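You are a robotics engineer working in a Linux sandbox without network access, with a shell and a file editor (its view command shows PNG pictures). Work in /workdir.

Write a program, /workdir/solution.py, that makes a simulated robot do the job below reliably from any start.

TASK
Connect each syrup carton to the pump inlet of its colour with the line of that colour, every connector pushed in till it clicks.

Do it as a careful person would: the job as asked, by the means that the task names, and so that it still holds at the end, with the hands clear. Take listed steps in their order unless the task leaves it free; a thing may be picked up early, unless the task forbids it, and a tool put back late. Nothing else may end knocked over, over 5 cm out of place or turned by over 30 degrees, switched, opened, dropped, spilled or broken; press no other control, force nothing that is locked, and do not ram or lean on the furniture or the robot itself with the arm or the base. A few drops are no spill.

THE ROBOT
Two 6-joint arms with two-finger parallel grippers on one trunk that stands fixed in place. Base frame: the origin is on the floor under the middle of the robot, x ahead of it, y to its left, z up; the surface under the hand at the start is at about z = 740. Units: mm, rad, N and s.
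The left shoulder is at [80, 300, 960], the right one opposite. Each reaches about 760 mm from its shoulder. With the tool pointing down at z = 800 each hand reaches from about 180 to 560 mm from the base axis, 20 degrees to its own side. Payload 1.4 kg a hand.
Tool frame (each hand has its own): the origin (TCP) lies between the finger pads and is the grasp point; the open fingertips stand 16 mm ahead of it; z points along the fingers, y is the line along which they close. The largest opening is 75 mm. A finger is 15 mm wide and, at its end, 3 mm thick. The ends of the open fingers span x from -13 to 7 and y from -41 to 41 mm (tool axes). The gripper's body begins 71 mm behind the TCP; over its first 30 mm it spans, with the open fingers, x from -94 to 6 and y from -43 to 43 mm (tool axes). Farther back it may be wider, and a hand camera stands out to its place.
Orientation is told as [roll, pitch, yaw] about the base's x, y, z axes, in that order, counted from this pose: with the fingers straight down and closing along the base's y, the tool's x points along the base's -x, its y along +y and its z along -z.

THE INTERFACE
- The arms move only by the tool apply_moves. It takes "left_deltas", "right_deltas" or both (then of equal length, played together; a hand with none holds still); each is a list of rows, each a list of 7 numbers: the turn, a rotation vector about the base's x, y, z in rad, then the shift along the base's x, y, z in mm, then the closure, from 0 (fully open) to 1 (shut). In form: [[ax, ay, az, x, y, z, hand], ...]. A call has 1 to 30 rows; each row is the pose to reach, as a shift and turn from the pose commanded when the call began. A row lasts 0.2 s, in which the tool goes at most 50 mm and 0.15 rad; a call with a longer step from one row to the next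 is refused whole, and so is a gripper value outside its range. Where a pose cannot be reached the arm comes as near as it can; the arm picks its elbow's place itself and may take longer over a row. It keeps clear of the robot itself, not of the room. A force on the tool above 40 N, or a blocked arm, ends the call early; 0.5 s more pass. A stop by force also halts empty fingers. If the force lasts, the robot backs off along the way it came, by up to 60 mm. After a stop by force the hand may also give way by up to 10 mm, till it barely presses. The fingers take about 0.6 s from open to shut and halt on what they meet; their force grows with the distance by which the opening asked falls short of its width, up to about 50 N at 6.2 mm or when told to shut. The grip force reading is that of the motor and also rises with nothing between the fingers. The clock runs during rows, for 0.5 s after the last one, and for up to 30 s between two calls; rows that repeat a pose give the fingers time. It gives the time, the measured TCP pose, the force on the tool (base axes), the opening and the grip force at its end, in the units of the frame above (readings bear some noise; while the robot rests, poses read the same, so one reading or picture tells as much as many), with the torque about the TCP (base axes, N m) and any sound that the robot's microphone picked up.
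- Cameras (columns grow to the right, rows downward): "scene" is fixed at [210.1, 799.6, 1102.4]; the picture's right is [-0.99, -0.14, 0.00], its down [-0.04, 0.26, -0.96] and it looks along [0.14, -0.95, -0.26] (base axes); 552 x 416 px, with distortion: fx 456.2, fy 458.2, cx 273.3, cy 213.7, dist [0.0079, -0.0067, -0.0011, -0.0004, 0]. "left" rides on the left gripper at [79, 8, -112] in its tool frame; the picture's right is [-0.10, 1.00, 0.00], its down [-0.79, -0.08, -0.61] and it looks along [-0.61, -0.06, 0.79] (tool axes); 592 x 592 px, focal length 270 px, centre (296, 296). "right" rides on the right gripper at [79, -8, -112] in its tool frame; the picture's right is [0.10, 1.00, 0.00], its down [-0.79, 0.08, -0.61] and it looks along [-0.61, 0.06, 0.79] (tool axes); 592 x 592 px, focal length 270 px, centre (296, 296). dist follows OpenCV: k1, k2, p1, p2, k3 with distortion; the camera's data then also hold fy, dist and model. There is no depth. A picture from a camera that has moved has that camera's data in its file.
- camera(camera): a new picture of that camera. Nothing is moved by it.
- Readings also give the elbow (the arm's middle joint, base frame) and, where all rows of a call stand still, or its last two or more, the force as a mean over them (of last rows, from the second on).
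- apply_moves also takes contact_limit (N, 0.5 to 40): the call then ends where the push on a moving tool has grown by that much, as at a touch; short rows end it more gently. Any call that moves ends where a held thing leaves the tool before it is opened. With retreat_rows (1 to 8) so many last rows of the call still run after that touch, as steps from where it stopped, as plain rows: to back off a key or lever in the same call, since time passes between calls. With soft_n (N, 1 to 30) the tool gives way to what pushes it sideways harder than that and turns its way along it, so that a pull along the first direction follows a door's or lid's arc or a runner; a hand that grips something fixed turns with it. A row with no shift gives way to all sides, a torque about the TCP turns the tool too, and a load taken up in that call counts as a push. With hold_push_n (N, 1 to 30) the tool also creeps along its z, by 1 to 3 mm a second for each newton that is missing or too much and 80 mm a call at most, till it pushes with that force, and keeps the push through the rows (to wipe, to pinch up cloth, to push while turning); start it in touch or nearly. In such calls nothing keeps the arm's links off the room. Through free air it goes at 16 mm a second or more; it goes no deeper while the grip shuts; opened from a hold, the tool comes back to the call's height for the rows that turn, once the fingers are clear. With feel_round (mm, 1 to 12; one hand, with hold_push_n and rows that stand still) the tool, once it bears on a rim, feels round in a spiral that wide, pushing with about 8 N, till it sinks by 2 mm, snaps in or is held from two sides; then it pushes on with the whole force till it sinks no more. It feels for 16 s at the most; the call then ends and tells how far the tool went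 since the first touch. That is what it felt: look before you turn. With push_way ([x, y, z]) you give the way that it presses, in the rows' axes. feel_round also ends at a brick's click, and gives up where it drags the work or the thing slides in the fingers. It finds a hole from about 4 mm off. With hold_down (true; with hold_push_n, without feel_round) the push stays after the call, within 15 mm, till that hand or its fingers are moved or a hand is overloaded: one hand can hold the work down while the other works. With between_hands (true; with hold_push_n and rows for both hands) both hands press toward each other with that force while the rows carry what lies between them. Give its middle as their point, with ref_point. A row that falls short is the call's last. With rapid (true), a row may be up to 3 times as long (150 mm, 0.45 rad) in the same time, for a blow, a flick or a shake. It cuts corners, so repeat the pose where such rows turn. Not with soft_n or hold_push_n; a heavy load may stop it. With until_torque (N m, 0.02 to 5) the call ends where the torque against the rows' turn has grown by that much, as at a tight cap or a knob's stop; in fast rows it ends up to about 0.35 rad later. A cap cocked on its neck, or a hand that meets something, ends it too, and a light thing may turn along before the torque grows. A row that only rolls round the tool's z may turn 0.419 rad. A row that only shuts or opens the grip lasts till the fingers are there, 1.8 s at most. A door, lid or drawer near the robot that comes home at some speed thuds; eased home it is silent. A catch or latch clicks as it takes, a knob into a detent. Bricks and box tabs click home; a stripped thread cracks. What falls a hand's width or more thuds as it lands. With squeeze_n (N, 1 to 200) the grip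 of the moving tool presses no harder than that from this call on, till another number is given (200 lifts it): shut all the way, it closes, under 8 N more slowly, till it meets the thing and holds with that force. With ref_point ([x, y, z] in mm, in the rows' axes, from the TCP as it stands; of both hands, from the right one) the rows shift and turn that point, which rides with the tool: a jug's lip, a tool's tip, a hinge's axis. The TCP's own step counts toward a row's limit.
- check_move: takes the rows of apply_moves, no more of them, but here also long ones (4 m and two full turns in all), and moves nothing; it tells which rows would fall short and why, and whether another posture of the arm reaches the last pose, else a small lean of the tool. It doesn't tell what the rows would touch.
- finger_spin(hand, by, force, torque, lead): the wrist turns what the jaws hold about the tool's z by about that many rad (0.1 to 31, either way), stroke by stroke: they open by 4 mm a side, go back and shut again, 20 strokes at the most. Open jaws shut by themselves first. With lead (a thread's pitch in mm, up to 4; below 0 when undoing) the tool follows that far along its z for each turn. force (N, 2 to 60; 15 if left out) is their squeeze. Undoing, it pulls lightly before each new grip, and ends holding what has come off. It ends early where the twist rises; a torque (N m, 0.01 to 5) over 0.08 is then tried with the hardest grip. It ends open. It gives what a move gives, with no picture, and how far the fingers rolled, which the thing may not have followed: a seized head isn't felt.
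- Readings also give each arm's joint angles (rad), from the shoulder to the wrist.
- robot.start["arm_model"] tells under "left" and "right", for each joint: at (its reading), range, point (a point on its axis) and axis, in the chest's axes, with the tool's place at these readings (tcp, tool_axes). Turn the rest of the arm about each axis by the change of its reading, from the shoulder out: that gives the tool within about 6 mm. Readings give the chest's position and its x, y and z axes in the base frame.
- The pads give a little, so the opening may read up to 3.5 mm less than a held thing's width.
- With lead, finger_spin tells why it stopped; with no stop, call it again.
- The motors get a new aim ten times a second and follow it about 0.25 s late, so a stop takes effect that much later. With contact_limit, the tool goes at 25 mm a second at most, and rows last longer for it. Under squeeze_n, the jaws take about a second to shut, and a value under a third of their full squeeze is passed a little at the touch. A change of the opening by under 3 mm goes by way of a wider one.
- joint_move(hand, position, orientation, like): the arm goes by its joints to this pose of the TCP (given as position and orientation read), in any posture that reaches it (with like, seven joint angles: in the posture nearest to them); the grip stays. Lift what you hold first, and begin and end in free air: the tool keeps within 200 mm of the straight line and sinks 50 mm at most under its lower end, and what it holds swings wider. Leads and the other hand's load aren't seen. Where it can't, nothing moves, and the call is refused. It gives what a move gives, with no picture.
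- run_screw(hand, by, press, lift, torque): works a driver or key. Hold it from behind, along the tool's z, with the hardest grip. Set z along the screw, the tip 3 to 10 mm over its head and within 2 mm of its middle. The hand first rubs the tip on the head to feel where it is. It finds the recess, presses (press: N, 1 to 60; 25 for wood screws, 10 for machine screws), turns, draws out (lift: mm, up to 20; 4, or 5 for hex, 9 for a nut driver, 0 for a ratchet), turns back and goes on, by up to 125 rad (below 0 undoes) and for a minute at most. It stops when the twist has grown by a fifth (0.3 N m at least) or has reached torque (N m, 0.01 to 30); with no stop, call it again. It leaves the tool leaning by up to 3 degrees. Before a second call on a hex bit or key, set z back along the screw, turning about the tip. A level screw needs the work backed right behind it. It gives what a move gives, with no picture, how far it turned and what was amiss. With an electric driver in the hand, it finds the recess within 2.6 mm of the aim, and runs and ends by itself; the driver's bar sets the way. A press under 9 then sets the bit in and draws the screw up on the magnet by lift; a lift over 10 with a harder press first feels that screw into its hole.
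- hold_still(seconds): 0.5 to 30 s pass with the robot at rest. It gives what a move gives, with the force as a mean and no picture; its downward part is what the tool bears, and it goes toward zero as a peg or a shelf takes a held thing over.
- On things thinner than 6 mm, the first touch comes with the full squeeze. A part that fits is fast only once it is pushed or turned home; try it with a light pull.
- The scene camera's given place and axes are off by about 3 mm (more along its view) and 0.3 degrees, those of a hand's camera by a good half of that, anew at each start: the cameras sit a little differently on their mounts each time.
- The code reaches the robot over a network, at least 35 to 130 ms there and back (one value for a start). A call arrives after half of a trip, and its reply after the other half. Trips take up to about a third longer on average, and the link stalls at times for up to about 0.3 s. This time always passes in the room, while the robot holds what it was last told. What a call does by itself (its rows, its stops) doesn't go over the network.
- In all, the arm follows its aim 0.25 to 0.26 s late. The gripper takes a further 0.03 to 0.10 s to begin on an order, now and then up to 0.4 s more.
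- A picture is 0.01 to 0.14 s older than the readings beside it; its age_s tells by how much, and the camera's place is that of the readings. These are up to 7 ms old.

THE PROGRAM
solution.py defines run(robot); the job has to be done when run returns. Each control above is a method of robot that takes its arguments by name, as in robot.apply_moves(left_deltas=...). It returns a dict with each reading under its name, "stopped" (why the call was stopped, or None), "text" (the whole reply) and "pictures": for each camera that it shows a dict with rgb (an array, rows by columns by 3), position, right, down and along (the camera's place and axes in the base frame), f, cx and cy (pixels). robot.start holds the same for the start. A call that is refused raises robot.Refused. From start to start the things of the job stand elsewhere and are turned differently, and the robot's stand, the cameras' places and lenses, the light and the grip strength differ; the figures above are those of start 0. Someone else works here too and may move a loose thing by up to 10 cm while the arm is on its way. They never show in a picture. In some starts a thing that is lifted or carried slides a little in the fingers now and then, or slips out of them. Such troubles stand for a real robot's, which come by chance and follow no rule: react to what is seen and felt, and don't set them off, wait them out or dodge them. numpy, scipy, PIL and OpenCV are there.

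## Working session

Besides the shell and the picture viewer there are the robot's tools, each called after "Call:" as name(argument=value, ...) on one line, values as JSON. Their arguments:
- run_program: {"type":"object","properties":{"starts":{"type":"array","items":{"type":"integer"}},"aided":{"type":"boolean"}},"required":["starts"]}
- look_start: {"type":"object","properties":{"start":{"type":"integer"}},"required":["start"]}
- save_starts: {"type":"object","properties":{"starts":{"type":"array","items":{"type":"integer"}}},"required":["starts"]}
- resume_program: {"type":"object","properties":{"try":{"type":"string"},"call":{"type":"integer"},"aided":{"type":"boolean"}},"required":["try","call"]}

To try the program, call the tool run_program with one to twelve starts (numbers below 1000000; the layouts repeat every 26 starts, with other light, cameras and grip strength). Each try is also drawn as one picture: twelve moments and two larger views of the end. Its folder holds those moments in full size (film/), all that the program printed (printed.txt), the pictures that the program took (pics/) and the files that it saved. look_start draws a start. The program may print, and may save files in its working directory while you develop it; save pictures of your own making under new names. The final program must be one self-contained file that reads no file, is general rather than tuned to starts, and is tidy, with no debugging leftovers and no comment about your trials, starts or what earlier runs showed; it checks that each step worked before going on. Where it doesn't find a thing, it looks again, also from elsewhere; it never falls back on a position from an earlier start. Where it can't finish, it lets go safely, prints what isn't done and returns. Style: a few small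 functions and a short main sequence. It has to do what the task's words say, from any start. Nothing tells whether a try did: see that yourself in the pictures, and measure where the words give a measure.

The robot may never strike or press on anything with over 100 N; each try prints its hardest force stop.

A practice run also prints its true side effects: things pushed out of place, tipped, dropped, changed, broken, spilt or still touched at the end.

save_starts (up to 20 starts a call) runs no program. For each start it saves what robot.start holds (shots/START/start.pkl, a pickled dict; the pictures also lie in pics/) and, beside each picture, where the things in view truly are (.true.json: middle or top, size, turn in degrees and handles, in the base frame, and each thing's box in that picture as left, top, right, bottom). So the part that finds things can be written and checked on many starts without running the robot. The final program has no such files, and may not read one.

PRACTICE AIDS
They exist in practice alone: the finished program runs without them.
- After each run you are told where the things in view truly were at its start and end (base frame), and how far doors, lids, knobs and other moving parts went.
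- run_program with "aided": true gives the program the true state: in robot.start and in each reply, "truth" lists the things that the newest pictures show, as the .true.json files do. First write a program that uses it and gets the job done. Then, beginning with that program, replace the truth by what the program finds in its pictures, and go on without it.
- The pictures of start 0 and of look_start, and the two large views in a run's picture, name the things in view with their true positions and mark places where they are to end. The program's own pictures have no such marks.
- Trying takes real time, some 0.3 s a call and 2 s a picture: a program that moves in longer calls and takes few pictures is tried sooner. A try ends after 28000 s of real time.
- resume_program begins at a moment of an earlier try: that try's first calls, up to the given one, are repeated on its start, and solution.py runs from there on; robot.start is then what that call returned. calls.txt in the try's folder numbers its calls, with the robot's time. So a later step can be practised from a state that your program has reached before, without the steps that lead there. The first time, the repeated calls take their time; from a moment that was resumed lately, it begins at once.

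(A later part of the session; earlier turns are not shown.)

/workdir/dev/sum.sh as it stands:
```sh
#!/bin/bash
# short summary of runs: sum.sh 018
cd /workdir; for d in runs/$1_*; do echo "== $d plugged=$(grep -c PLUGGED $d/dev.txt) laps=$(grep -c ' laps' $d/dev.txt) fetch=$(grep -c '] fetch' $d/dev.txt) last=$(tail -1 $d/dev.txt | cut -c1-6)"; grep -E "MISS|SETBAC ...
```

Call:
run_program(starts=[27,28,33,34,35,36,38,41,45,46,32,51], aided=true)

```text
start 27: the program ran to its end; ended at 589 s after 375 calls; force stops 1, the hardest at 40 N; side effects: none; picture: runs/022_start27/film.png
truly, at the start (base frame, mm): red syrup line middle [277.0, 145.0, 743.0]; red connector middle [333.0, 244.0, 748.0], turned 129.0 degrees; red connector middle [386.0, 178.0, 748.0], turned 129.0 degrees; green syrup line middle [319.0, -45.0, 744.0]; green connector middle [428.0, -12.0, 748.0], turned 85.0 degrees; green connector middle [421.0, -96.0, 748.0], turned 85.0 degrees; orange syrup line middle [367.0, 28.0, 752.0]; orange connector middle [483.0, 46.0, 748.0], turned 122.0 degrees; orange connector middle [439.0, 117.0, 748.0], turned 121.0 degrees; yellow syrup line middle [311.0, -223.0, 744.0]; yellow connector middle [384.0, -310.0, 748.0], turned 62.0 degrees; yellow connector middle [424.0, -236.0, 748.0], turned 62.0 degrees; lime syrup carton middle [586.0, 150.0, 820.0], turned -88.0 degrees; orange syrup carton middle [602.0, -203.0, 820.0], turned -90.0 degrees; cranberry syrup carton middle [596.0, 288.0, 820.0], turned -87.0 degrees
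truly, at the end (base frame, mm): red syrup line middle [435.0, 148.0, 781.0]; red connector middle [518.0, 289.0, 790.0], turned 94.0 degrees; red connector middle [518.0, 9.0, 790.0], turned 88.0 degrees; green syrup line middle [415.0, 109.0, 771.0]; green connector middle [519.0, 155.0, 790.0], turned 91.0 degrees; green connector middle [518.0, 64.0, 790.0], turned 90.0 degrees; orange syrup line middle [411.0, -149.0, 773.0]; orange connector middle [519.0, -202.0, 789.0], turned 89.0 degrees; orange connector middle [518.0, -104.0, 790.0], turned 90.0 degrees; yellow syrup line middle [431.0, -181.0, 784.0]; yellow connector middle [519.0, -314.0, 790.0], turned 87.0 degrees; yellow connector middle [518.0, -48.0, 790.0], turned 92.0 degrees; valve sleeve middle [322.0, -522.0, 760.0], turned 90.0 degrees; valve piston middle [427.0, -522.0, 768.0], turned 90.0 degrees; valve sleeve middle [322.0, -577.0, 760.0], turned 90.0 degrees; napkin caddy middle [467.0, 482.0, 758.0], turned -90.0 degrees
the yellow line holds the hand back
All eight connectors clicked in.

start 28: the program ran to its end; ended at 554 s after 371 calls; force stops 1, the hardest at 40 N; side effects: none; picture: runs/022_start28/film.png
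truly, at the start (base frame, mm): red syrup line middle [318.0, 182.0, 744.0]; red connector middle [416.0, 238.0, 748.0], turned 98.0 degrees; red connector middle [428.0, 155.0, 748.0], turned 98.0 degrees; green syrup line middle [293.0, -122.0, 745.0]; green connector middle [410.0, -112.0, 749.0], turned 75.0 degrees; green connector middle [379.0, -196.0, 748.0], turned 72.0 degrees; orange syrup line middle [286.0, -14.0, 746.0]; orange connector middle [397.0, -9.0, 748.0], turned 114.0 degrees; orange connector middle [368.0, 65.0, 748.0], turned 113.0 degrees; yellow syrup line middle [244.0, -335.0, 744.0]; yellow connector middle [356.0, -312.0, 748.0], turned 123.0 degrees; yellow connector middle [310.0, -242.0, 748.0], turned 123.0 degrees; cranberry syrup carton middle [552.0, 275.0, 820.0], turned -90.0 degrees; orange syrup carton middle [552.0, -203.0, 820.0], turned -90.0 degrees; napkin caddy middle [417.0, 482.0, 758.0], turned -90.0 degrees; lime syrup carton middle [552.0, 163.0, 820.0], turned -90.0 degrees
truly, at the end (base frame, mm): red syrup line middle [382.0, 141.0, 779.0]; red connector middle [469.0, 274.0, 790.0], turned 92.0 degrees; red connector middle [468.0, 9.0, 790.0], turned 89.0 degrees; green syrup line middle [365.0, 109.0, 766.0]; green connector middle [468.0, 163.0, 790.0], turned 92.0 degrees; green connector middle [468.0, 64.0, 790.0], turned 90.0 degrees; orange syrup line middle [363.0, -151.0, 767.0]; orange connector middle [468.0, -203.0, 790.0], turned 89.0 degrees; orange connector middle [468.0, -104.0, 789.0], turned 90.0 degrees; yellow syrup line middle [380.0, -181.0, 779.0]; yellow connector middle [468.0, -313.0, 790.0], turned 87.0 degrees; yellow connector middle [468.0, -49.0, 790.0], turned 92.0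 degrees; valve piston middle [377.0, -522.0, 768.0], turned 90.0 degrees; valve sleeve middle [272.0, -522.0, 760.0], turned 90.0 degrees; napkin caddy middle [417.0, 482.0, 758.0], turned -90.0 degrees; valve piston middle [377.0, -577.0, 768.0], turned 90.0 degrees
the yellow connector slipped out of the right hand
All eight connectors clicked in.

start 33: the program ran to its end; ended at 515 s after 327 calls; force stops 0; side effects: none; picture: runs/022_start33/film.png
truly, at the start (base frame, mm): red syrup line middle [267.0, 245.0, 743.0]; red connector middle [380.0, 242.0, 748.0], turned 67.0 degrees; red connector middle [347.0, 165.0, 748.0], turned 67.0 degrees; green syrup line middle [315.0, -136.0, 746.0]; green connector middle [407.0, -71.0, 748.0], turned 104.0 degrees; green connector middle [427.0, -146.0, 748.0], turned 106.0 degrees; orange syrup line middle [370.0, 85.0, 744.0]; orange connector middle [463.0, 24.0, 748.0], turned 76.0 degrees; orange connector middle [484.0, 106.0, 748.0], turned 75.0 degrees; yellow syrup line middle [280.0, -202.0, 744.0]; yellow connector middle [353.0, -285.0, 748.0], turned 64.0 degrees; yellow connector middle [394.0, -216.0, 749.0], turned 62.0 degrees; lime syrup carton middle [602.0, 163.0, 820.0], turned -90.0 degrees; orange syrup carton middle [602.0, -203.0, 820.0], turned -90.0 degrees; cranberry syrup carton middle [602.0, 275.0, 820.0], turned -90.0 degrees; tonic syrup carton middle [602.0, -315.0, 820.0], turned -90.0 degrees
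truly, at the end (base frame, mm): red syrup line middle [417.0, 225.0, 778.0]; red connector middle [518.0, 275.0, 790.0], turned 92.0 degrees; red connector middle [512.0, 212.0, 755.0], turned 126.0 degrees; green syrup line middle [436.0, 114.0, 819.0]; green connector middle [518.0, 164.0, 790.0], turned 89.0 degrees; green connector middle [516.0, 65.0, 790.0], turned 88.0 degrees; orange syrup line middle [414.0, -147.0, 766.0]; orange connector middle [518.0, -202.0, 789.0], turned 89.0 degrees; orange connector middle [518.0, -104.0, 790.0], turned 90.0 degrees; yellow syrup line middle [431.0, -180.0, 780.0]; yellow connector middle [519.0, -313.0, 790.0], turned 87.0 degrees; yellow connector middle [518.0, -48.0, 790.0], turned 91.0 degrees; valve sleeve middle [322.0, -522.0, 760.0], turned 90.0 degrees; valve piston middle [427.0, -522.0, 768.0], turned 90.0 degrees; napkin caddy middle [467.0, 482.0, 758.0], turned -90.0 degrees; valve sleeve middle [322.0, -577.0, 760.0], turned 90.0 degrees
the red line holds the hand back
a connector is out of reach
a connector is out of reach
a connector is out of reach
Not done: red line to the pump

start 34: the program ran to its end; ended at 621 s after 407 calls; force stops 1, the hardest at 40 N; side effects: none; picture: runs/022_start34/film.png
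truly, at the start (base frame, mm): red syrup line middle [334.0, 257.0, 744.0]; red connector middle [435.0, 310.0, 748.0], turned 96.0 degrees; red connector middle [444.0, 227.0, 748.0], turned 96.0 degrees; green syrup line middle [331.0, -32.0, 745.0]; green connector middle [431.0, 20.0, 749.0], turned 94.0 degrees; green connector middle [442.0, -72.0, 748.0], turned 91.0 degrees; orange syrup line middle [332.0, 77.0, 746.0]; orange connector middle [444.0, 69.0, 748.0], turned 108.0 degrees; orange connector middle [420.0, 156.0, 748.0], turned 112.0 degrees; yellow syrup line middle [350.0, -250.0, 744.0]; yellow connector middle [459.0, -221.0, 748.0], turned 127.0 degrees; yellow connector middle [409.0, -154.0, 748.0], turned 127.0 degrees; lime syrup carton middle [583.0, 204.0, 820.0], turned -93.0 degrees; cranberry syrup carton middle [602.0, 325.0, 820.0], turned -90.0 degrees; orange syrup carton middle [602.0, -153.0, 820.0], turned -90.0 degrees; tonic syrup carton middle [602.0, -265.0, 820.0], turned -90.0 degrees
truly, at the end (base frame, mm): red syrup line middle [427.0, 194.0, 776.0]; red connector middle [518.0, 324.0, 790.0], turned 94.0 degrees; red connector middle [512.0, 60.0, 788.0], turned 86.0 degrees; green syrup line middle [415.0, 157.0, 765.0]; green connector middle [517.0, 201.0, 789.0], turned 90.0 degrees; green connector middle [518.0, 114.0, 790.0], turned 90.0 degrees; orange syrup line middle [415.0, -103.0, 770.0]; orange connector middle [519.0, -153.0, 789.0], turned 90.0 degrees; orange connector middle [518.0, -54.0, 790.0], turned 90.0 degrees; yellow syrup line middle [432.0, -131.0, 780.0]; yellow connector middle [519.0, -264.0, 790.0], turned 88.0 degrees; yellow connector middle [518.0, 2.0, 790.0], turned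 92.0 degrees; valve sleeve middle [322.0, -472.0, 760.0], turned 90.0 degrees; valve sleeve middle [322.0, -527.0, 760.0], turned 90.0 degrees; valve piston middle [427.0, -472.0, 768.0], turned 90.0 degrees; valve piston middle [427.0, -527.0, 768.0], turned 90.0 degrees
the red connector was not gripped
the red connector slipped out of the left hand
no loose red connector was found
no loose red connector was found
no loose red connector was found
Not done: red line to the pump

start 35: the program ran to its end; ended at 558 s after 372 calls; force stops 0; side effects: none; picture: runs/022_start35/film.png
truly, at the start (base frame, mm): red syrup line middle [227.0, 54.0, 743.0]; red connector middle [322.0, 117.0, 748.0], turned 102.0 degrees; red connector middle [339.0, 34.0, 748.0], turned 102.0 degrees; green syrup line middle [308.0, -155.0, 744.0]; green connector middle [417.0, -141.0, 749.0], turned 73.0 degrees; green connector middle [402.0, -226.0, 748.0], turned 74.0 degrees; orange syrup line middle [338.0, -69.0, 746.0]; orange connector middle [450.0, -69.0, 748.0], turned 112.0 degrees; orange connector middle [421.0, 9.0, 748.0], turned 112.0 degrees; yellow syrup line middle [254.0, -323.0, 744.0]; yellow connector middle [345.0, -391.0, 748.0], turned 75.0 degrees; yellow connector middle [367.0, -310.0, 748.0], turned 75.0 degrees; cranberry syrup carton middle [539.0, 231.0, 820.0], turned -86.0 degrees; napkin caddy middle [417.0, 432.0, 758.0], turned -90.0 degrees; orange syrup carton middle [538.0, -246.0, 820.0], turned -86.0 degrees; lime syrup carton middle [552.0, 113.0, 820.0], turned -90.0 degrees
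truly, at the end (base frame, mm): red syrup line middle [386.0, 96.0, 780.0]; red connector middle [469.0, 236.0, 790.0], turned 93.0 degrees; red connector middle [468.0, -42.0, 790.0], turned 89.0 degrees; green syrup line middle [365.0, 62.0, 768.0]; green connector middle [468.0, 113.0, 789.0], turned 91.0 degrees; green connector middle [468.0, 14.0, 790.0], turned 90.0 degrees; orange syrup line middle [365.0, -196.0, 769.0]; orange connector middle [469.0, -241.0, 789.0], turned 88.0 degrees; orange connector middle [469.0, -154.0, 790.0], turned 90.0 degrees; yellow syrup line middle [380.0, -229.0, 779.0]; yellow connector middle [466.0, -363.0, 790.0], turned 87.0 degrees; yellow connector middle [468.0, -98.0, 790.0], turned 91.0 degrees; napkin caddy middle [417.0, 432.0, 758.0], turned -90.0 degrees; valve sleeve middle [272.0, -572.0, 760.0], turned 90.0 degrees; valve piston middle [377.0, -572.0, 768.0], turned 90.0 degrees; tonic syrup carton middle [550.0, -364.0, 820.0], turned -90.0 degrees
the red line holds the hand back
All eight connectors clicked in.

start 36: the program ran to its end; ended at 564 s after 367 calls; force stops 1, the hardest at 40 N; side effects: none; picture: runs/022_start36/film.png
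truly, at the start (base frame, mm): red syrup line middle [373.0, 408.0, 744.0]; red connector middle [485.0, 390.0, 748.0], turned 59.0 degrees; red connector middle [442.0, 318.0, 748.0], turned 59.0 degrees; green syrup line middle [361.0, 19.0, 748.0]; green connector middle [450.0, 87.0, 748.0], turned 105.0 degrees; green connector middle [475.0, 6.0, 748.0], turned 105.0 degrees; orange syrup line middle [330.0, 147.0, 745.0]; orange connector middle [442.0, 124.0, 750.0], turned 101.0 degrees; orange connector middle [425.0, 218.0, 748.0], turned 105.0 degrees; yellow syrup line middle [318.0, -228.0, 744.0]; yellow connector middle [428.0, -199.0, 748.0], turned 126.0 degrees; yellow connector middle [379.0, -131.0, 748.0], turned 126.0 degrees; valve piston middle [427.0, -422.0, 768.0], turned 90.0 degrees; valve sleeve middle [322.0, -422.0, 760.0], turned 90.0 degrees; valve piston middle [427.0, -477.0, 768.0], turned 90.0 degrees; tonic syrup carton middle [584.0, -212.0, 820.0], turned -90.0 degrees
truly, at the end (base frame, mm): red syrup line middle [435.0, 248.0, 783.0]; red connector middle [518.0, 109.0, 790.0], turned 88.0 degrees; red connector middle [518.0, 383.0, 790.0], turned 93.0 degrees; green syrup line middle [415.0, 209.0, 769.0]; green connector middle [519.0, 257.0, 790.0], turned 91.0 degrees; green connector middle [518.0, 164.0, 790.0], turned 90.0 degrees; orange syrup line middle [415.0, -50.0, 770.0]; orange connector middle [519.0, -97.0, 789.0], turned 89.0 degrees; orange connector middle [518.0, -4.0, 790.0], turned 90.0 degrees; yellow syrup line middle [431.0, -80.0, 780.0]; yellow connector middle [519.0, -212.0, 790.0], turned 88.0 degrees; yellow connector middle [518.0, 52.0, 790.0], turned 91.0 degrees; valve sleeve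 middle [322.0, -422.0, 760.0], turned 90.0 degrees; valve sleeve middle [322.0, -477.0, 760.0], turned 90.0 degrees; valve piston middle [427.0, -422.0, 768.0], turned 90.0 degrees; valve sleeve middle [322.0, -532.0, 760.0], turned 90.0 degrees
the red connector slipped out of the left hand
the red connector was not gripped
All eight connectors clicked in.

start 38: the program ran to its end; ended at 735 s after 463 calls; force stops 1, the hardest at 40 N; side effects: none; picture: runs/022_start38/film.png
truly, at the start (base frame, mm): red syrup line middle [341.0, 138.0, 746.0]; red connector middle [401.0, 228.0, 748.0], turned 123.0 degrees; red connector middle [448.0, 173.0, 749.0], turned 129.0 degrees; green syrup line middle [353.0, -44.0, 744.0]; green connector middle [461.0, -24.0, 748.0], turned 77.0 degrees; green connector middle [452.0, -104.0, 748.0], turned 80.0 degrees; orange syrup line middle [351.0, 79.0, 748.0]; orange connector middle [449.0, 45.0, 749.0], turned 93.0 degrees; orange connector middle [463.0, 109.0, 748.0], turned 88.0 degrees; yellow syrup line middle [330.0, -223.0, 744.0]; yellow connector middle [431.0, -276.0, 748.0], turned 84.0 degrees; yellow connector middle [440.0, -192.0, 748.0], turned 84.0 degrees; valve sleeve middle [322.0, -522.0, 760.0], turned 90.0 degrees; valve sleeve middle [322.0, -577.0, 760.0], turned 90.0 degrees; valve piston middle [427.0, -522.0, 768.0], turned 90.0 degrees; valve sleeve middle [322.0, -632.0, 760.0], turned 90.0 degrees
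truly, at the end (base frame, mm): red syrup line middle [392.0, 197.0, 759.0]; red connector middle [519.0, 274.0, 790.0], turned 92.0 degrees; red connector middle [419.0, 26.0, 763.0], turned 20.0 degrees; green syrup line middle [435.0, 117.0, 776.0]; green connector middle [516.0, 162.0, 790.0], turned 89.0 degrees; green connector middle [518.0, 64.0, 790.0], turned 91.0 degrees; orange syrup line middle [415.0, -149.0, 767.0]; orange connector middle [518.0, -203.0, 789.0], turned 89.0 degrees; orange connector middle [518.0, -104.0, 790.0], turned 90.0 degrees; yellow syrup line middle [432.0, -182.0, 779.0]; yellow connector middle [519.0, -314.0, 790.0], turned 87.0 degrees; yellow connector middle [518.0, -49.0, 790.0], turned 92.0 degrees; valve sleeve middle [322.0, -522.0, 760.0], turned 90.0 degrees; valve piston middle [427.0, -522.0, 768.0], turned 90.0 degrees; valve sleeve middle [322.0, -577.0, 760.0], turned 90.0 degrees; valve piston middle [427.0, -577.0, 768.0], turned 90.0 degrees
the red connector was not gripped
the red connector was not gripped
the red line is caught
the red connector was not gripped
the red connector was not gripped
the red connector slipped out of the left hand
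the red connector is not where it was seen
the red connector is not where it was seen
the red connector is not where it was seen
the red connector is not where it was seen
the red connector is not where it was seen
the red connector is not where it was seen
Not done: red line to the pump

start 41: the program ran to its end; ended at 506 s after 327 calls; force stops 1, the hardest at 40 N; side effects: none; picture: runs/022_start41/film.png
truly, at the start (base frame, mm): red syrup line middle [256.0, 139.0, 743.0]; red connector middle [363.0, 175.0, 748.0], turned 86.0 degrees; red connector middle [359.0, 85.0, 748.0], turned 83.0 degrees; green syrup line middle [364.0, -145.0, 744.0]; green connector middle [451.0, -81.0, 748.0], turned 113.0 degrees; green connector middle [484.0, -158.0, 748.0], turned 113.0 degrees; orange syrup line middle [333.0, 89.0, 746.0]; orange connector middle [443.0, 61.0, 748.0], turned 97.0 degrees; orange connector middle [431.0, 139.0, 748.0], turned 94.0 degrees; yellow syrup line middle [263.0, -285.0, 743.0]; yellow connector middle [377.0, -294.0, 748.0], turned 107.0 degrees; yellow connector middle [352.0, -214.0, 748.0], turned 107.0 degrees; orange syrup carton middle [602.0, -203.0, 820.0], turned -90.0 degrees; lime syrup carton middle [594.0, 150.0, 820.0], turned -91.0 degrees; tonic syrup carton middle [602.0, -315.0, 820.0], turned -90.0 degrees; cranberry syrup carton middle [591.0, 281.0, 820.0], turned -92.0 degrees
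truly, at the end (base frame, mm): red syrup line middle [433.0, 143.0, 777.0]; red connector middle [519.0, 278.0, 790.0], turned 93.0 degrees; red connector middle [518.0, 9.0, 790.0], turned 89.0 degrees; green syrup line middle [411.0, 120.0, 771.0]; green connector middle [518.0, 151.0, 790.0], turned 88.0 degrees; green connector middle [518.0, 65.0, 790.0], turned 89.0 degrees; orange syrup line middle [415.0, -151.0, 770.0]; orange connector middle [519.0, -202.0, 789.0], turned 89.0 degrees; orange connector middle [518.0, -104.0, 790.0], turned 90.0 degrees; yellow syrup line middle [431.0, -182.0, 780.0]; yellow connector middle [519.0, -314.0, 790.0], turned 88.0 degrees; yellow connector middle [518.0, -49.0, 790.0], turned 92.0 degrees; valve sleeve middle [322.0, -522.0, 760.0], turned 90.0 degrees; valve piston middle [427.0, -522.0, 768.0], turned 90.0 degrees; valve sleeve middle [322.0, -577.0, 760.0], turned 90.0 degrees; napkin caddy middle [467.0, 482.0, 758.0], turned -90.0 degrees
the red connector was not gripped
the red connector was not gripped
All eight connectors clicked in.

start 45: the program ran to its end; ended at 552 s after 355 calls; force stops 4, the hardest at 40 N; side effects: none; picture: runs/022_start45/film.png
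truly, at the start (base frame, mm): red syrup line middle [278.0, 125.0, 744.0]; red connector middle [390.0, 142.0, 748.0], turned 77.0 degrees; red connector middle [371.0, 60.0, 748.0], turned 77.0 degrees; green syrup line middle [296.0, -159.0, 746.0]; green connector middle [417.0, -156.0, 748.0], turned 62.0 degrees; green connector middle [378.0, -230.0, 748.0], turned 63.0 degrees; orange syrup line middle [258.0, -52.0, 744.0]; orange connector middle [360.0, -102.0, 748.0], turned 86.0 degrees; orange connector middle [366.0, -18.0, 748.0], turned 85.0 degrees; yellow syrup line middle [283.0, -383.0, 744.0]; yellow connector middle [394.0, -403.0, 748.0], turned 101.0 degrees; yellow connector middle [378.0, -321.0, 748.0], turned 101.0 degrees; napkin caddy middle [417.0, 382.0, 758.0], turned -90.0 degrees; cranberry syrup carton middle [527.0, 183.0, 820.0], turned -85.0 degrees; orange syrup carton middle [532.0, -293.0, 820.0], turned -87.0 degrees; tonic syrup carton middle [538.0, -419.0, 820.0], turned -91.0 degrees
truly, at the end (base frame, mm): red syrup line middle [385.0, 49.0, 784.0]; red connector middle [467.0, 192.0, 790.0], turned 93.0 degrees; red connector middle [468.0, -91.0, 790.0], turned 89.0 degrees; green syrup line middle [365.0, -5.0, 772.0]; green connector middle [469.0, 62.0, 790.0], turned 91.0 degrees; green connector middle [469.0, -36.0, 790.0], turned 90.0 degrees; orange syrup line middle [364.0, -245.0, 771.0]; orange connector middle [466.0, -290.0, 789.0], turned 88.0 degrees; orange connector middle [469.0, -204.0, 790.0], turned 90.0 degrees; yellow syrup line middle [383.0, -282.0, 780.0]; yellow connector middle [469.0, -418.0, 790.0], turned 88.0 degrees; yellow connector middle [469.0, -148.0, 790.0], turned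 91.0 degrees; napkin caddy middle [417.0, 382.0, 758.0], turned -90.0 degrees; tonic syrup carton middle [553.0, -419.0, 820.0], turned -90.0 degrees; orange syrup carton middle [551.0, -291.0, 820.0], turned -90.0 degrees; valve piston middle [377.0, -622.0, 768.0], turned 90.0 degrees
the red connector was not gripped
the red connector was not gripped
the red line is caught
All eight connectors clicked in.

start 46: the program ran to its end; ended at 462 s after 309 calls; force stops 0; side effects: none; picture: runs/022_start46/film.png
truly, at the start (base frame, mm): red syrup line middle [351.0, 185.0, 744.0]; red connector middle [456.0, 229.0, 748.0], turned 91.0 degrees; red connector middle [458.0, 145.0, 748.0], turned 91.0 degrees; green syrup line middle [342.0, -242.0, 744.0]; green connector middle [434.0, -203.0, 748.0], turned 89.0 degrees; green connector middle [456.0, -253.0, 748.0], turned 102.0 degrees; orange syrup line middle [378.0, -98.0, 744.0]; orange connector middle [494.0, -83.0, 748.0], turned 117.0 degrees; orange connector middle [453.0, -29.0, 748.0], turned 107.0 degrees; yellow syrup line middle [263.0, -335.0, 745.0]; yellow connector middle [381.0, -340.0, 748.0], turned 108.0 degrees; yellow connector middle [342.0, -247.0, 749.0], turned 118.0 degrees; napkin caddy middle [467.0, 432.0, 758.0], turned -90.0 degrees; cranberry syrup carton middle [602.0, 225.0, 820.0], turned -90.0 degrees; orange syrup carton middle [594.0, -245.0, 820.0], turned -96.0 degrees; lime syrup carton middle [572.0, 101.0, 820.0], turned -91.0 degrees
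truly, at the end (base frame, mm): red syrup line middle [431.0, 92.0, 780.0]; red connector middle [519.0, 225.0, 790.0], turned 92.0 degrees; red connector middle [518.0, -41.0, 790.0], turned 88.0 degrees; green syrup line middle [415.0, 57.0, 769.0]; green connector middle [518.0, 103.0, 789.0], turned 91.0 degrees; green connector middle [518.0, 14.0, 790.0], turned 90.0 degrees; orange syrup line middle [415.0, -198.0, 770.0]; orange connector middle [519.0, -251.0, 790.0], turned 88.0 degrees; orange connector middle [519.0, -154.0, 790.0], turned 90.0 degrees; yellow syrup line middle [432.0, -231.0, 780.0]; yellow connector middle [519.0, -364.0, 790.0], turned 88.0 degrees; yellow connector middle [518.0, -98.0, 790.0], turned 91.0 degrees; napkin caddy middle [467.0, 432.0, 758.0], turned -90.0 degrees; valve sleeve middle [322.0, -572.0, 760.0], turned 90.0 degrees; valve piston middle [427.0, -572.0, 768.0], turned 90.0 degrees; valve sleeve middle [322.0, -627.0, 760.0], turned 90.0 degrees
a connector is out of reach
the red connector was not gripped
All eight connectors clicked in.

start 32: the program ran to its end; ended at 515 s after 322 calls; force stops 0; side effects: none; picture: runs/022_start32/film.png
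truly, at the start (base frame, mm): red syrup line middle [258.0, 183.0, 743.0]; red connector middle [336.0, 260.0, 748.0], turned 112.0 degrees; red connector middle [373.0, 191.0, 749.0], turned 114.0 degrees; green syrup line middle [291.0, -34.0, 744.0]; green connector middle [403.0, -15.0, 748.0], turned 78.0 degrees; green connector middle [385.0, -98.0, 748.0], turned 78.0 degrees; orange syrup line middle [350.0, 166.0, 744.0]; orange connector middle [432.0, 88.0, 748.0], turned 69.0 degrees; orange connector middle [463.0, 166.0, 748.0], turned 68.0 degrees; yellow syrup line middle [357.0, -255.0, 744.0]; yellow connector middle [469.0, -277.0, 748.0], turned 101.0 degrees; yellow connector middle [454.0, -194.0, 748.0], turned 101.0 degrees; valve sleeve middle [322.0, -522.0, 760.0], turned 90.0 degrees; valve sleeve middle [322.0, -577.0, 760.0], turned 90.0 degrees; valve piston middle [427.0, -522.0, 768.0], turned 90.0 degrees; valve sleeve middle [322.0, -632.0, 760.0], turned 90.0 degrees
truly, at the end (base frame, mm): red syrup line middle [432.0, 140.0, 773.0]; red connector middle [517.0, 274.0, 790.0], turned 93.0 degrees; red connector middle [518.0, 8.0, 790.0], turned 89.0 degrees; green syrup line middle [412.0, 88.0, 768.0]; green connector middle [514.0, 147.0, 790.0], turned 93.0 degrees; green connector middle [518.0, 64.0, 790.0], turned 90.0 degrees; orange syrup line middle [414.0, -150.0, 768.0]; orange connector middle [517.0, -203.0, 789.0], turned 89.0 degrees; orange connector middle [518.0, -104.0, 790.0], turned 90.0 degrees; yellow syrup line middle [431.0, -180.0, 779.0]; yellow connector middle [518.0, -314.0, 790.0], turned 86.0 degrees; yellow connector middle [518.0, -48.0, 790.0], turned 91.0 degrees; valve sleeve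 middle [322.0, -522.0, 760.0], turned 90.0 degrees; valve piston middle [427.0, -522.0, 768.0], turned 90.0 degrees; valve sleeve middle [322.0, -577.0, 760.0], turned 90.0 degrees; napkin caddy middle [467.0, 482.0, 758.0], turned -90.0 degrees
the red connector was not gripped
All eight connectors clicked in.

start 51: the program ran to its end; ended at 618 s after 472 calls; force stops 0; side effects: none; picture: runs/022_start51/film.png
truly, at the start (base frame, mm): red syrup line middle [305.0, 210.0, 745.0]; red connector middle [420.0, 201.0, 748.0], turned 64.0 degrees; red connector middle [378.0, 124.0, 749.0], turned 64.0 degrees; green syrup line middle [301.0, -155.0, 746.0]; green connector middle [389.0, -74.0, 748.0], turned 114.0 degrees; green connector middle [409.0, -157.0, 748.0], turned 113.0 degrees; orange syrup line middle [365.0, 86.0, 744.0]; orange connector middle [443.0, 2.0, 748.0], turned 64.0 degrees; orange connector middle [479.0, 79.0, 748.0], turned 65.0 degrees; yellow syrup line middle [355.0, -260.0, 746.0]; yellow connector middle [440.0, -342.0, 748.0], turned 63.0 degrees; yellow connector middle [456.0, -277.0, 749.0], turned 58.0 degrees; orange syrup carton middle [602.0, -253.0, 820.0], turned -90.0 degrees; lime syrup carton middle [602.0, 113.0, 820.0], turned -90.0 degrees; tonic syrup carton middle [594.0, -374.0, 820.0], turned -92.0 degrees; cranberry syrup carton middle [602.0, 225.0, 820.0], turned -90.0 degrees
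truly, at the end (base frame, mm): red syrup line middle [432.0, 91.0, 779.0]; red connector middle [519.0, 225.0, 790.0], turned 92.0 degrees; red connector middle [518.0, -42.0, 790.0], turned 89.0 degrees; green syrup line middle [414.0, 65.0, 775.0]; green connector middle [518.0, 115.0, 790.0], turned 90.0 degrees; green connector middle [518.0, 14.0, 790.0], turned 90.0 degrees; orange syrup line middle [411.0, -198.0, 769.0]; orange connector middle [512.0, -250.0, 789.0], turned 87.0 degrees; orange connector middle [518.0, -154.0, 790.0], turned 90.0 degrees; yellow syrup line middle [435.0, -237.0, 781.0]; yellow connector middle [519.0, -375.0, 790.0], turned 88.0 degrees; yellow connector middle [518.0, -99.0, 790.0], turned 91.0 degrees; valve sleeve middle [322.0, -572.0, 760.0], turned 90.0 degrees; napkin caddy middle [467.0, 432.0, 758.0], turned -90.0 degrees; valve piston middle [427.0, -572.0, 768.0], turned 90.0 degrees; valve sleeve middle [322.0, -627.0, 760.0], turned 90.0 degrees
the orange connector was not gripped
the orange connector was not gripped
the orange connector was not gripped
the orange connector was not gripped
the green line is caught
the yellow connector was not gripped
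the yellow connector was not gripped
the yellow connector was not gripped
All eight connectors clicked in.
```

```bash
cd /workdir; dev/sum.sh 022 170 14
```

```text
== runs/022_start27 plugged=8 laps=0 fetch=9 last=[367] 
[35]   >> apply_moves stopped in row 5 (right hand): the force on the tool passed its limit at 40 N (the readings are from after the stop); the commanded pose is now the 
[52]   >> apply_moves stopped in row 9 (right hand): the arm was blocked; the commanded pose is now the measured one []
[53] MISS ('yellow', 'carton') [([512.0, -315.0, 790.0], 0.0, 90), ([459.0, -209.0, 749.0], 19.0, 90)]
[65]   >> apply_moves stopped in row 8 (right hand): the arm was blocked; the commanded pose is now the measured one ['heard: snap']
[185]   >> apply_moves stopped in row 9 (right hand): the arm was blocked; the commanded pose is now the measured one []
[186]   >> apply_moves stopped in row 10 (right hand): the arm was blocked; the commanded pose is now the measured one ['heard: snap']
[210]   >> apply_moves stopped in row 9 (right hand): the arm was blocked; the commanded pose is now the measured one ['heard: snap']
[306]   >> apply_moves stopped in row 9 (right hand): the arm was blocked; the commanded pose is now the measured one []
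[307] MISS ('yellow', 'pump') [([519.0, -314.0, 790.0], -3.0, 90), ([505.0, -47.0, 795.0], 0.0, 90)]
[318] SETBACK the yellow line holds the hand back
[348]   >> apply_moves stopped in row 7 (right hand): the arm was blocked; the commanded pose is now the measured one []
[349] MISS ('yellow', 'pump') [([519.0, -314.0, 790.0], -3.0, 90), ([505.0, -50.0, 787.0], 0.0, 89)]
== runs/022_start28 plugged=8 laps=0 fetch=9 last=[363] 
[22]   >> apply_moves stopped in row 5 (right hand): the force on the tool passed its limit at 40 N (the readings are from after the stop); the commanded pose is now the 
[36]   >> apply_moves stopped in row 9 (right hand): the arm was blocked; the commanded pose is now the measured one ['heard: snap']
[68]   >> apply_moves stopped in row 9 (left hand): the arm was blocked; the commanded pose is now the measured one []
[69]   >> apply_moves stopped in row 10 (left hand): the arm was blocked; the commanded pose is now the measured one ['heard: snap']
[119]   >> apply_moves stopped in row 8 (right hand): the arm was blocked; the commanded pose is now the measured one ['heard: snap']
[138]   >> apply_moves stopped in row 10 (left hand): the arm was blocked; the commanded pose is now the measured one ['heard: snap']
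[244]   >> apply_moves stopped in row 11 (right hand): the held thing left the tool; the commanded pose is now the measured one ['heard: thud']
[244] SETBACK the yellow connector slipped out of the right hand
[279] MISS ('yellow', 'pump') [([468.0, -314.0, 790.0], -3.0, 90), ([455.0, -47.0, 782.0], -2.0, 86)]
[297] MISS ('yellow', 'pump') [([468.0, -314.0, 790.0], -3.0, 90), ([455.0, -47.0, 773.0], -1.0, 86)]
[312] MISS ('yellow', 'pump') [([468.0, -314.0, 790.0], -3.0, 90), ([455.0, -49.0, 777.0], -1.0, 86)]
[327] MISS ('yellow', 'pump') [([468.0, -313.0, 790.0], -3.0, 90), ([455.0, -45.0, 776.0], 0.0, 88)]
[343] MISS ('yellow', 'pump') [([468.0, -313.0, 790.0], -3.0, 90), ([455.0, -46.0, 772.0], 0.0, 89)]
== runs/022_start32 plugged=8 laps=0 fetch=10 last=[314] 
[95]   >> apply_moves stopped in row 9 (left hand): the arm was blocked; the commanded pose is now the measured one ['heard: snap']
[169]   >> apply_moves stopped in row 10 (right hand): the arm was blocked; the commanded pose is now the measured one ['heard: snap']
[235] SETBACK the red connector was not gripped
[263] MISS ('red', 'pump') [([517.0, 274.0, 790.0], 3.0, 91), ([505.0, 9.0, 794.0], -1.0, 90)]
== runs/022_start33 plugged=7 laps=0 fetch=9 last=[326] 
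[39]   >> apply_moves stopped in row 10 (right hand): the arm was blocked; the commanded pose is now the measured one []
[40]   >> apply_moves stopped in row 9 (right hand): the arm was blocked; the commanded pose is now the measured one ['heard: snap']
[147] MISS ('orange', 'carton') [([507.0, -200.0, 792.0], 0.0, 90), ([443.0, -64.0, 749.0], 30.0, 90)]
[255] SETBACK the red line holds the hand back
[266] SETBACK a connector is out of reach
[312] SETBACK a connector is out of reach
[326] SETBACK a connector is out of reach
== runs/022_start34 plugged=7 laps=0 fetch=9 last=[406] 
[47]   >> apply_moves stopped in row 10 (right hand): the arm was blocked; the commanded pose is now the measured one []
[48]   >> apply_moves stopped in row 10 (right hand): the arm was blocked; the commanded pose is now the measured one ['heard: snap']
[93]   >> apply_moves stopped in row 9 (left hand): the arm was blocked; the commanded pose is now the measured one ['heard: snap']
[143] MISS ('orange', 'carton') [([507.0, -155.0, 792.0], 0.0, 90), ([425.0, 7.0, 748.0], 44.0, 90)]
[158]   >> apply_moves stopped in row 10 (right hand): the arm was blocked; the commanded pose is now the measured one ['heard: snap']
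[250] SETBACK the red connector was not gripped
[283]   >> apply_moves stopped in row 9 (left hand): the arm was blocked; the commanded pose is now the measured one []
[284]   >> apply_moves stopped in row 9 (left hand): the force on the tool passed its limit at 40 N (the readings are from after the stop); the commanded pose is now the 
[285] MISS ('red', 'pump') [([518.0, 324.0, 790.0], 4.0, 90), ([513.0, 58.0, 794.0], 0.0, 80)]
[296] SETBACK the red connector slipped out of the left hand
[320] SETBACK no loose red connector was found
[376] SETBACK no loose red connector was found
[406] SETBACK no loose red connector was found
== runs/022_start35 plugged=8 laps=0 fetch=11 last=[364] 
[67]   >> apply_moves stopped in row 9 (right hand): the arm was blocked; the commanded pose is now the measured one ['heard: snap']
[112]   >> apply_moves stopped in row 9 (left hand): the arm was blocked; the commanded pose is now the measured one []
[113] MISS ('red', 'carton') [([461.0, 237.0, 790.0], 2.0, 90), ([397.0, 104.0, 748.0], -30.0, 90)]
[125]   >> apply_moves stopped in row 9 (left hand): the arm was blocked; the commanded pose is now the measured one []
[126]   >> apply_moves stopped in row 10 (left hand): the arm was blocked; the commanded pose is now the measured one ['heard: snap']
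[187]   >> apply_moves stopped in row 9 (right hand): the arm was blocked; the commanded pose is now the measured one []
[188] MISS ('orange', 'carton') [([457.0, -242.0, 792.0], 1.0, 90), ([392.0, -95.0, 749.0], 35.0, 90)]
[202]   >> apply_moves stopped in row 9 (right hand): the arm was blocked; the commanded pose is now the measured one ['heard: snap']
[218]   >> apply_moves stopped in row 13 (left hand): the arm was blocked; the commanded pose is now the measured one ['heard: snap']
[241]   >> apply_moves stopped in row 10 (right hand): the arm was blocked; the commanded pose is now the measured one ['heard: snap']
[291] SETBACK the red line holds the hand back
== runs/022_start36 plugged=8 laps=0 fetch=10 last=[359] 
[18]   >> apply_moves stopped in row 12 (left hand): the force on the tool passed its limit at 40 N (the readings are from after the stop); the commanded pose is now the 
[54]   >> apply_moves stopped in row 9 (right hand): the arm was blocked; the commanded pose is now the measured one []
[55]   >> apply_moves stopped in row 9 (right hand): the arm was blocked; the commanded pose is now the measured one ['heard: snap']
[95]   >> apply_moves stopped in row 10 (left hand): the arm was blocked; the commanded pose is now the measured one []
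[96]   >> apply_moves stopped in row 9 (left hand): the arm was blocked; the commanded pose is now the measured one []
[97]   >> apply_moves stopped in row 9 (left hand): the arm was blocked; the commanded pose is now the measured one []
[98] MISS ('red', 'carton') [([514.0, 384.0, 795.0], 2.0, 77), ([468.0, 277.0, 750.0], -17.0, 87)]
[107] SETBACK the red connector slipped out of the left hand
[144]   >> apply_moves stopped in row 10 (left hand): the arm was blocked; the commanded pose is now the measured one ['heard: snap']
[217]   >> apply_moves stopped in row 10 (right hand): the arm was blocked; the commanded pose is now the measured one ['heard: snap']
[240]   >> apply_moves stopped in row 9 (left hand): the arm was blocked; the commanded pose is now the measured one ['heard: snap']
[283] SETBACK the red connector was not gripped
[313]   >> apply_moves stopped in row 10 (left hand): the arm was blocked; the commanded pose is now the measured one []
[314]   >> apply_moves stopped in row 10 (left hand): the arm was blocked; the commanded pose is now the measured one []
== runs/022_start38 plugged=8 laps=0 fetch=20 last=[462] 
[52]   >> apply_moves stopped in row 9 (right hand): the arm was blocked; the commanded pose is now the measured one ['heard: snap']
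[82]   >> apply_moves stopped in row 9 (left hand): the arm was blocked; the commanded pose is now the measured one []
[83] MISS ('red', 'carton') [([507.0, 275.0, 791.0], -1.0, 90), ([472.0, 194.0, 750.0], -6.0, 84)]
[98]   >> apply_moves stopped in row 9 (left hand): the arm was blocked; the commanded pose is now the measured one ['heard: snap']
[241] SETBACK the red connector was not gripped
[255] SETBACK the red connector was not gripped
[283] SETBACK the red line is caught
[309] SETBACK the red connector was not gripped
[367] SETBACK the red connector was not gripped
[383]   >> apply_moves None ['heard: pop']
[385]   >> apply_moves stopped in row 1 (left hand): the force on the tool passed its limit at 40 N (the readings are from after the stop); the commanded pose is now the 
[395] SETBACK the red connector slipped out of the left hand
[403] SETBACK the red connector is not where it was seen
[407] SETBACK the red connector is not where it was seen
== runs/022_start41 plugged=8 laps=0 fetch=11 last=[319] 
[54]   >> apply_moves stopped in row 10 (right hand): the arm was blocked; the commanded pose is now the measured one ['heard: snap']
[90]   >> apply_moves stopped in row 10 (left hand): the arm was blocked; the commanded pose is now the measured one ['heard: snap']
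[243]   >> apply_moves stopped in row 1 (left hand): the force on the tool passed its limit at 40 N (the readings are from after the stop); the commanded pose is now the 
[245] SETBACK the red connector was not gripped
[259] SETBACK the red connector was not gripped
== runs/022_start45 plugged=8 laps=0 fetch=11 last=[347] 
[18]   >> apply_moves stopped in row 13 (left hand): the force on the tool passed its limit at 40 N (the readings are from after the stop); the commanded pose is now the 
[31]   >> apply_moves stopped in row 8 (right hand): the force on the tool passed its limit at 40 N (the readings are from after the stop); the commanded pose is now the 
[88]   >> apply_moves stopped in row 1 (left hand): the force on the tool passed its limit at 40 N (the readings are from after the stop); the commanded pose is now the m
[90] SETBACK the red connector was not gripped
[98]   >> apply_moves stopped in row 1 (left hand): the force on the tool passed its limit at 40 N (the readings are from after the stop); the commanded pose is now the m
[100] SETBACK the red connector was not gripped
[122]   >> apply_moves stopped in row 14 (left hand): the arm was blocked; the commanded pose is now the measured one ['heard: snap']
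[166]   >> apply_moves stopped in row 9 (right hand): the arm was blocked; the commanded pose is now the measured one []
[167]   >> apply_moves stopped in row 10 (right hand): the arm was blocked; the commanded pose is now the measured one []
[168]   >> apply_moves stopped in row 9 (right hand): the arm was blocked; the commanded pose is now the measured one ['heard: snap']
[258]   >> apply_moves None ['right hand out of reach, approached as far as the arm can: row 3 (row 3: joint 4 at its end (1 is at the shoulder); short by 9.0 mm and 0.01
[261] SETBACK the red line is caught
[300] MISS ('red', 'pump') [([467.0, 192.0, 790.0], 3.0, 90), ([456.0, -90.0, 790.0], 1.0, 90)]
== runs/022_start46 plugged=8 laps=0 fetch=9 last=[301] 
[53]   >> apply_moves stopped in row 9 (right hand): the arm was blocked; the commanded pose is now the measured one ['heard: snap']
[84]   >> apply_moves stopped in row 9 (left hand): the arm was blocked; the commanded pose is now the measured one ['heard: snap']
[110]   >> apply_moves None ['left hand out of reach, approached as far as the arm can: row 5 (row 5: the arm would meet the other arm; short by 8.0 mm and 0.0 rad)']
[114]   >> apply_moves None ['left hand out of reach, approached as far as the arm can: row 2 (row 2: the arm would meet the other arm; short by 23.0 mm and 0.017 rad)']
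[118]   >> apply_moves None ['left hand out of reach, approached as far as the arm can: row 3 (row 3: the arm would meet the other arm; short by 44.0 mm and 0.035 rad)']
[121] SETBACK a connector is out of reach
[163]   >> apply_moves stopped in row 9 (right hand): the arm was blocked; the commanded pose is now the measured one ['heard: snap']
[236] SETBACK the red connector was not gripped
== runs/022_start51 plugged=8 laps=0 fetch=16 last=[464] 
[45]   >> apply_moves stopped in row 9 (right hand): the arm was blocked; the commanded pose is now the measured one ['heard: snap']
[75]   >> apply_moves stopped in row 9 (left hand): the arm was blocked; the commanded pose is now the measured one []
[76]   >> apply_moves stopped in row 9 (left hand): the arm was blocked; the commanded pose is now the measured one ['heard: snap']
[106]   >> apply_moves None ['left hand out of reach, approached as far as the arm can: row 5 (row 5: the arm would meet the other arm; short by 18.0 mm and 0.017 rad)']
[110]   >> apply_moves None ['left hand out of reach, approached as far as the arm can: row 1 (row 1: the arm would meet the other arm; short by 4.0 mm and 0.0 rad)']
[114]   >> apply_moves None ['left hand out of reach, approached as far as the arm can: row 1 (row 1: the arm would meet the other arm; short by 6.0 mm and 0.0 rad)']
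[118]   >> apply_moves None ['left hand out of reach, approached as far as the arm can: row 2 (row 2: the arm would meet the other arm; short by 12.0 mm and 0.035 rad)']
[122]   >> apply_moves None ['left hand out of reach, approached as far as the arm can: row 2 (row 2: the arm would meet the other arm; short by 37.0 mm and 0.07 rad)']
[124]   >> apply_moves None ['left hand out of reach, approached as far as the arm can: row 1 (row 1: the arm would meet the other arm; short by 46.0 mm and 0.087 rad)']
[127]   >> apply_moves None ['left hand out of reach, approached as far as the arm can: row 1 (row 1: the arm would meet the other arm; short by 4.0 mm and 0.0 rad)']
[130]   >> apply_moves None ['left hand out of reach, approached as far as the arm can: row 2 (row 2: the arm would meet the other arm; short by 42.0 mm and 0.052 rad)']
[133]   >> apply_moves None ['left hand out of reach, approached as far as the arm can: row 5 (row 5: the arm would meet the other arm; short by 4.0 mm and 0.0 rad)']
[135]   >> apply_moves None ['left hand out of reach, approached as far as the arm can: row 1 (row 1: the arm would meet the other arm; short by 46.0 mm and 0.052 rad)']
[140]   >> apply_moves None ['left hand out of reach, approached as far as the arm can: row 2 (row 2: the arm would meet the other arm; short by 7.0 mm and 0.0 rad)']
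```

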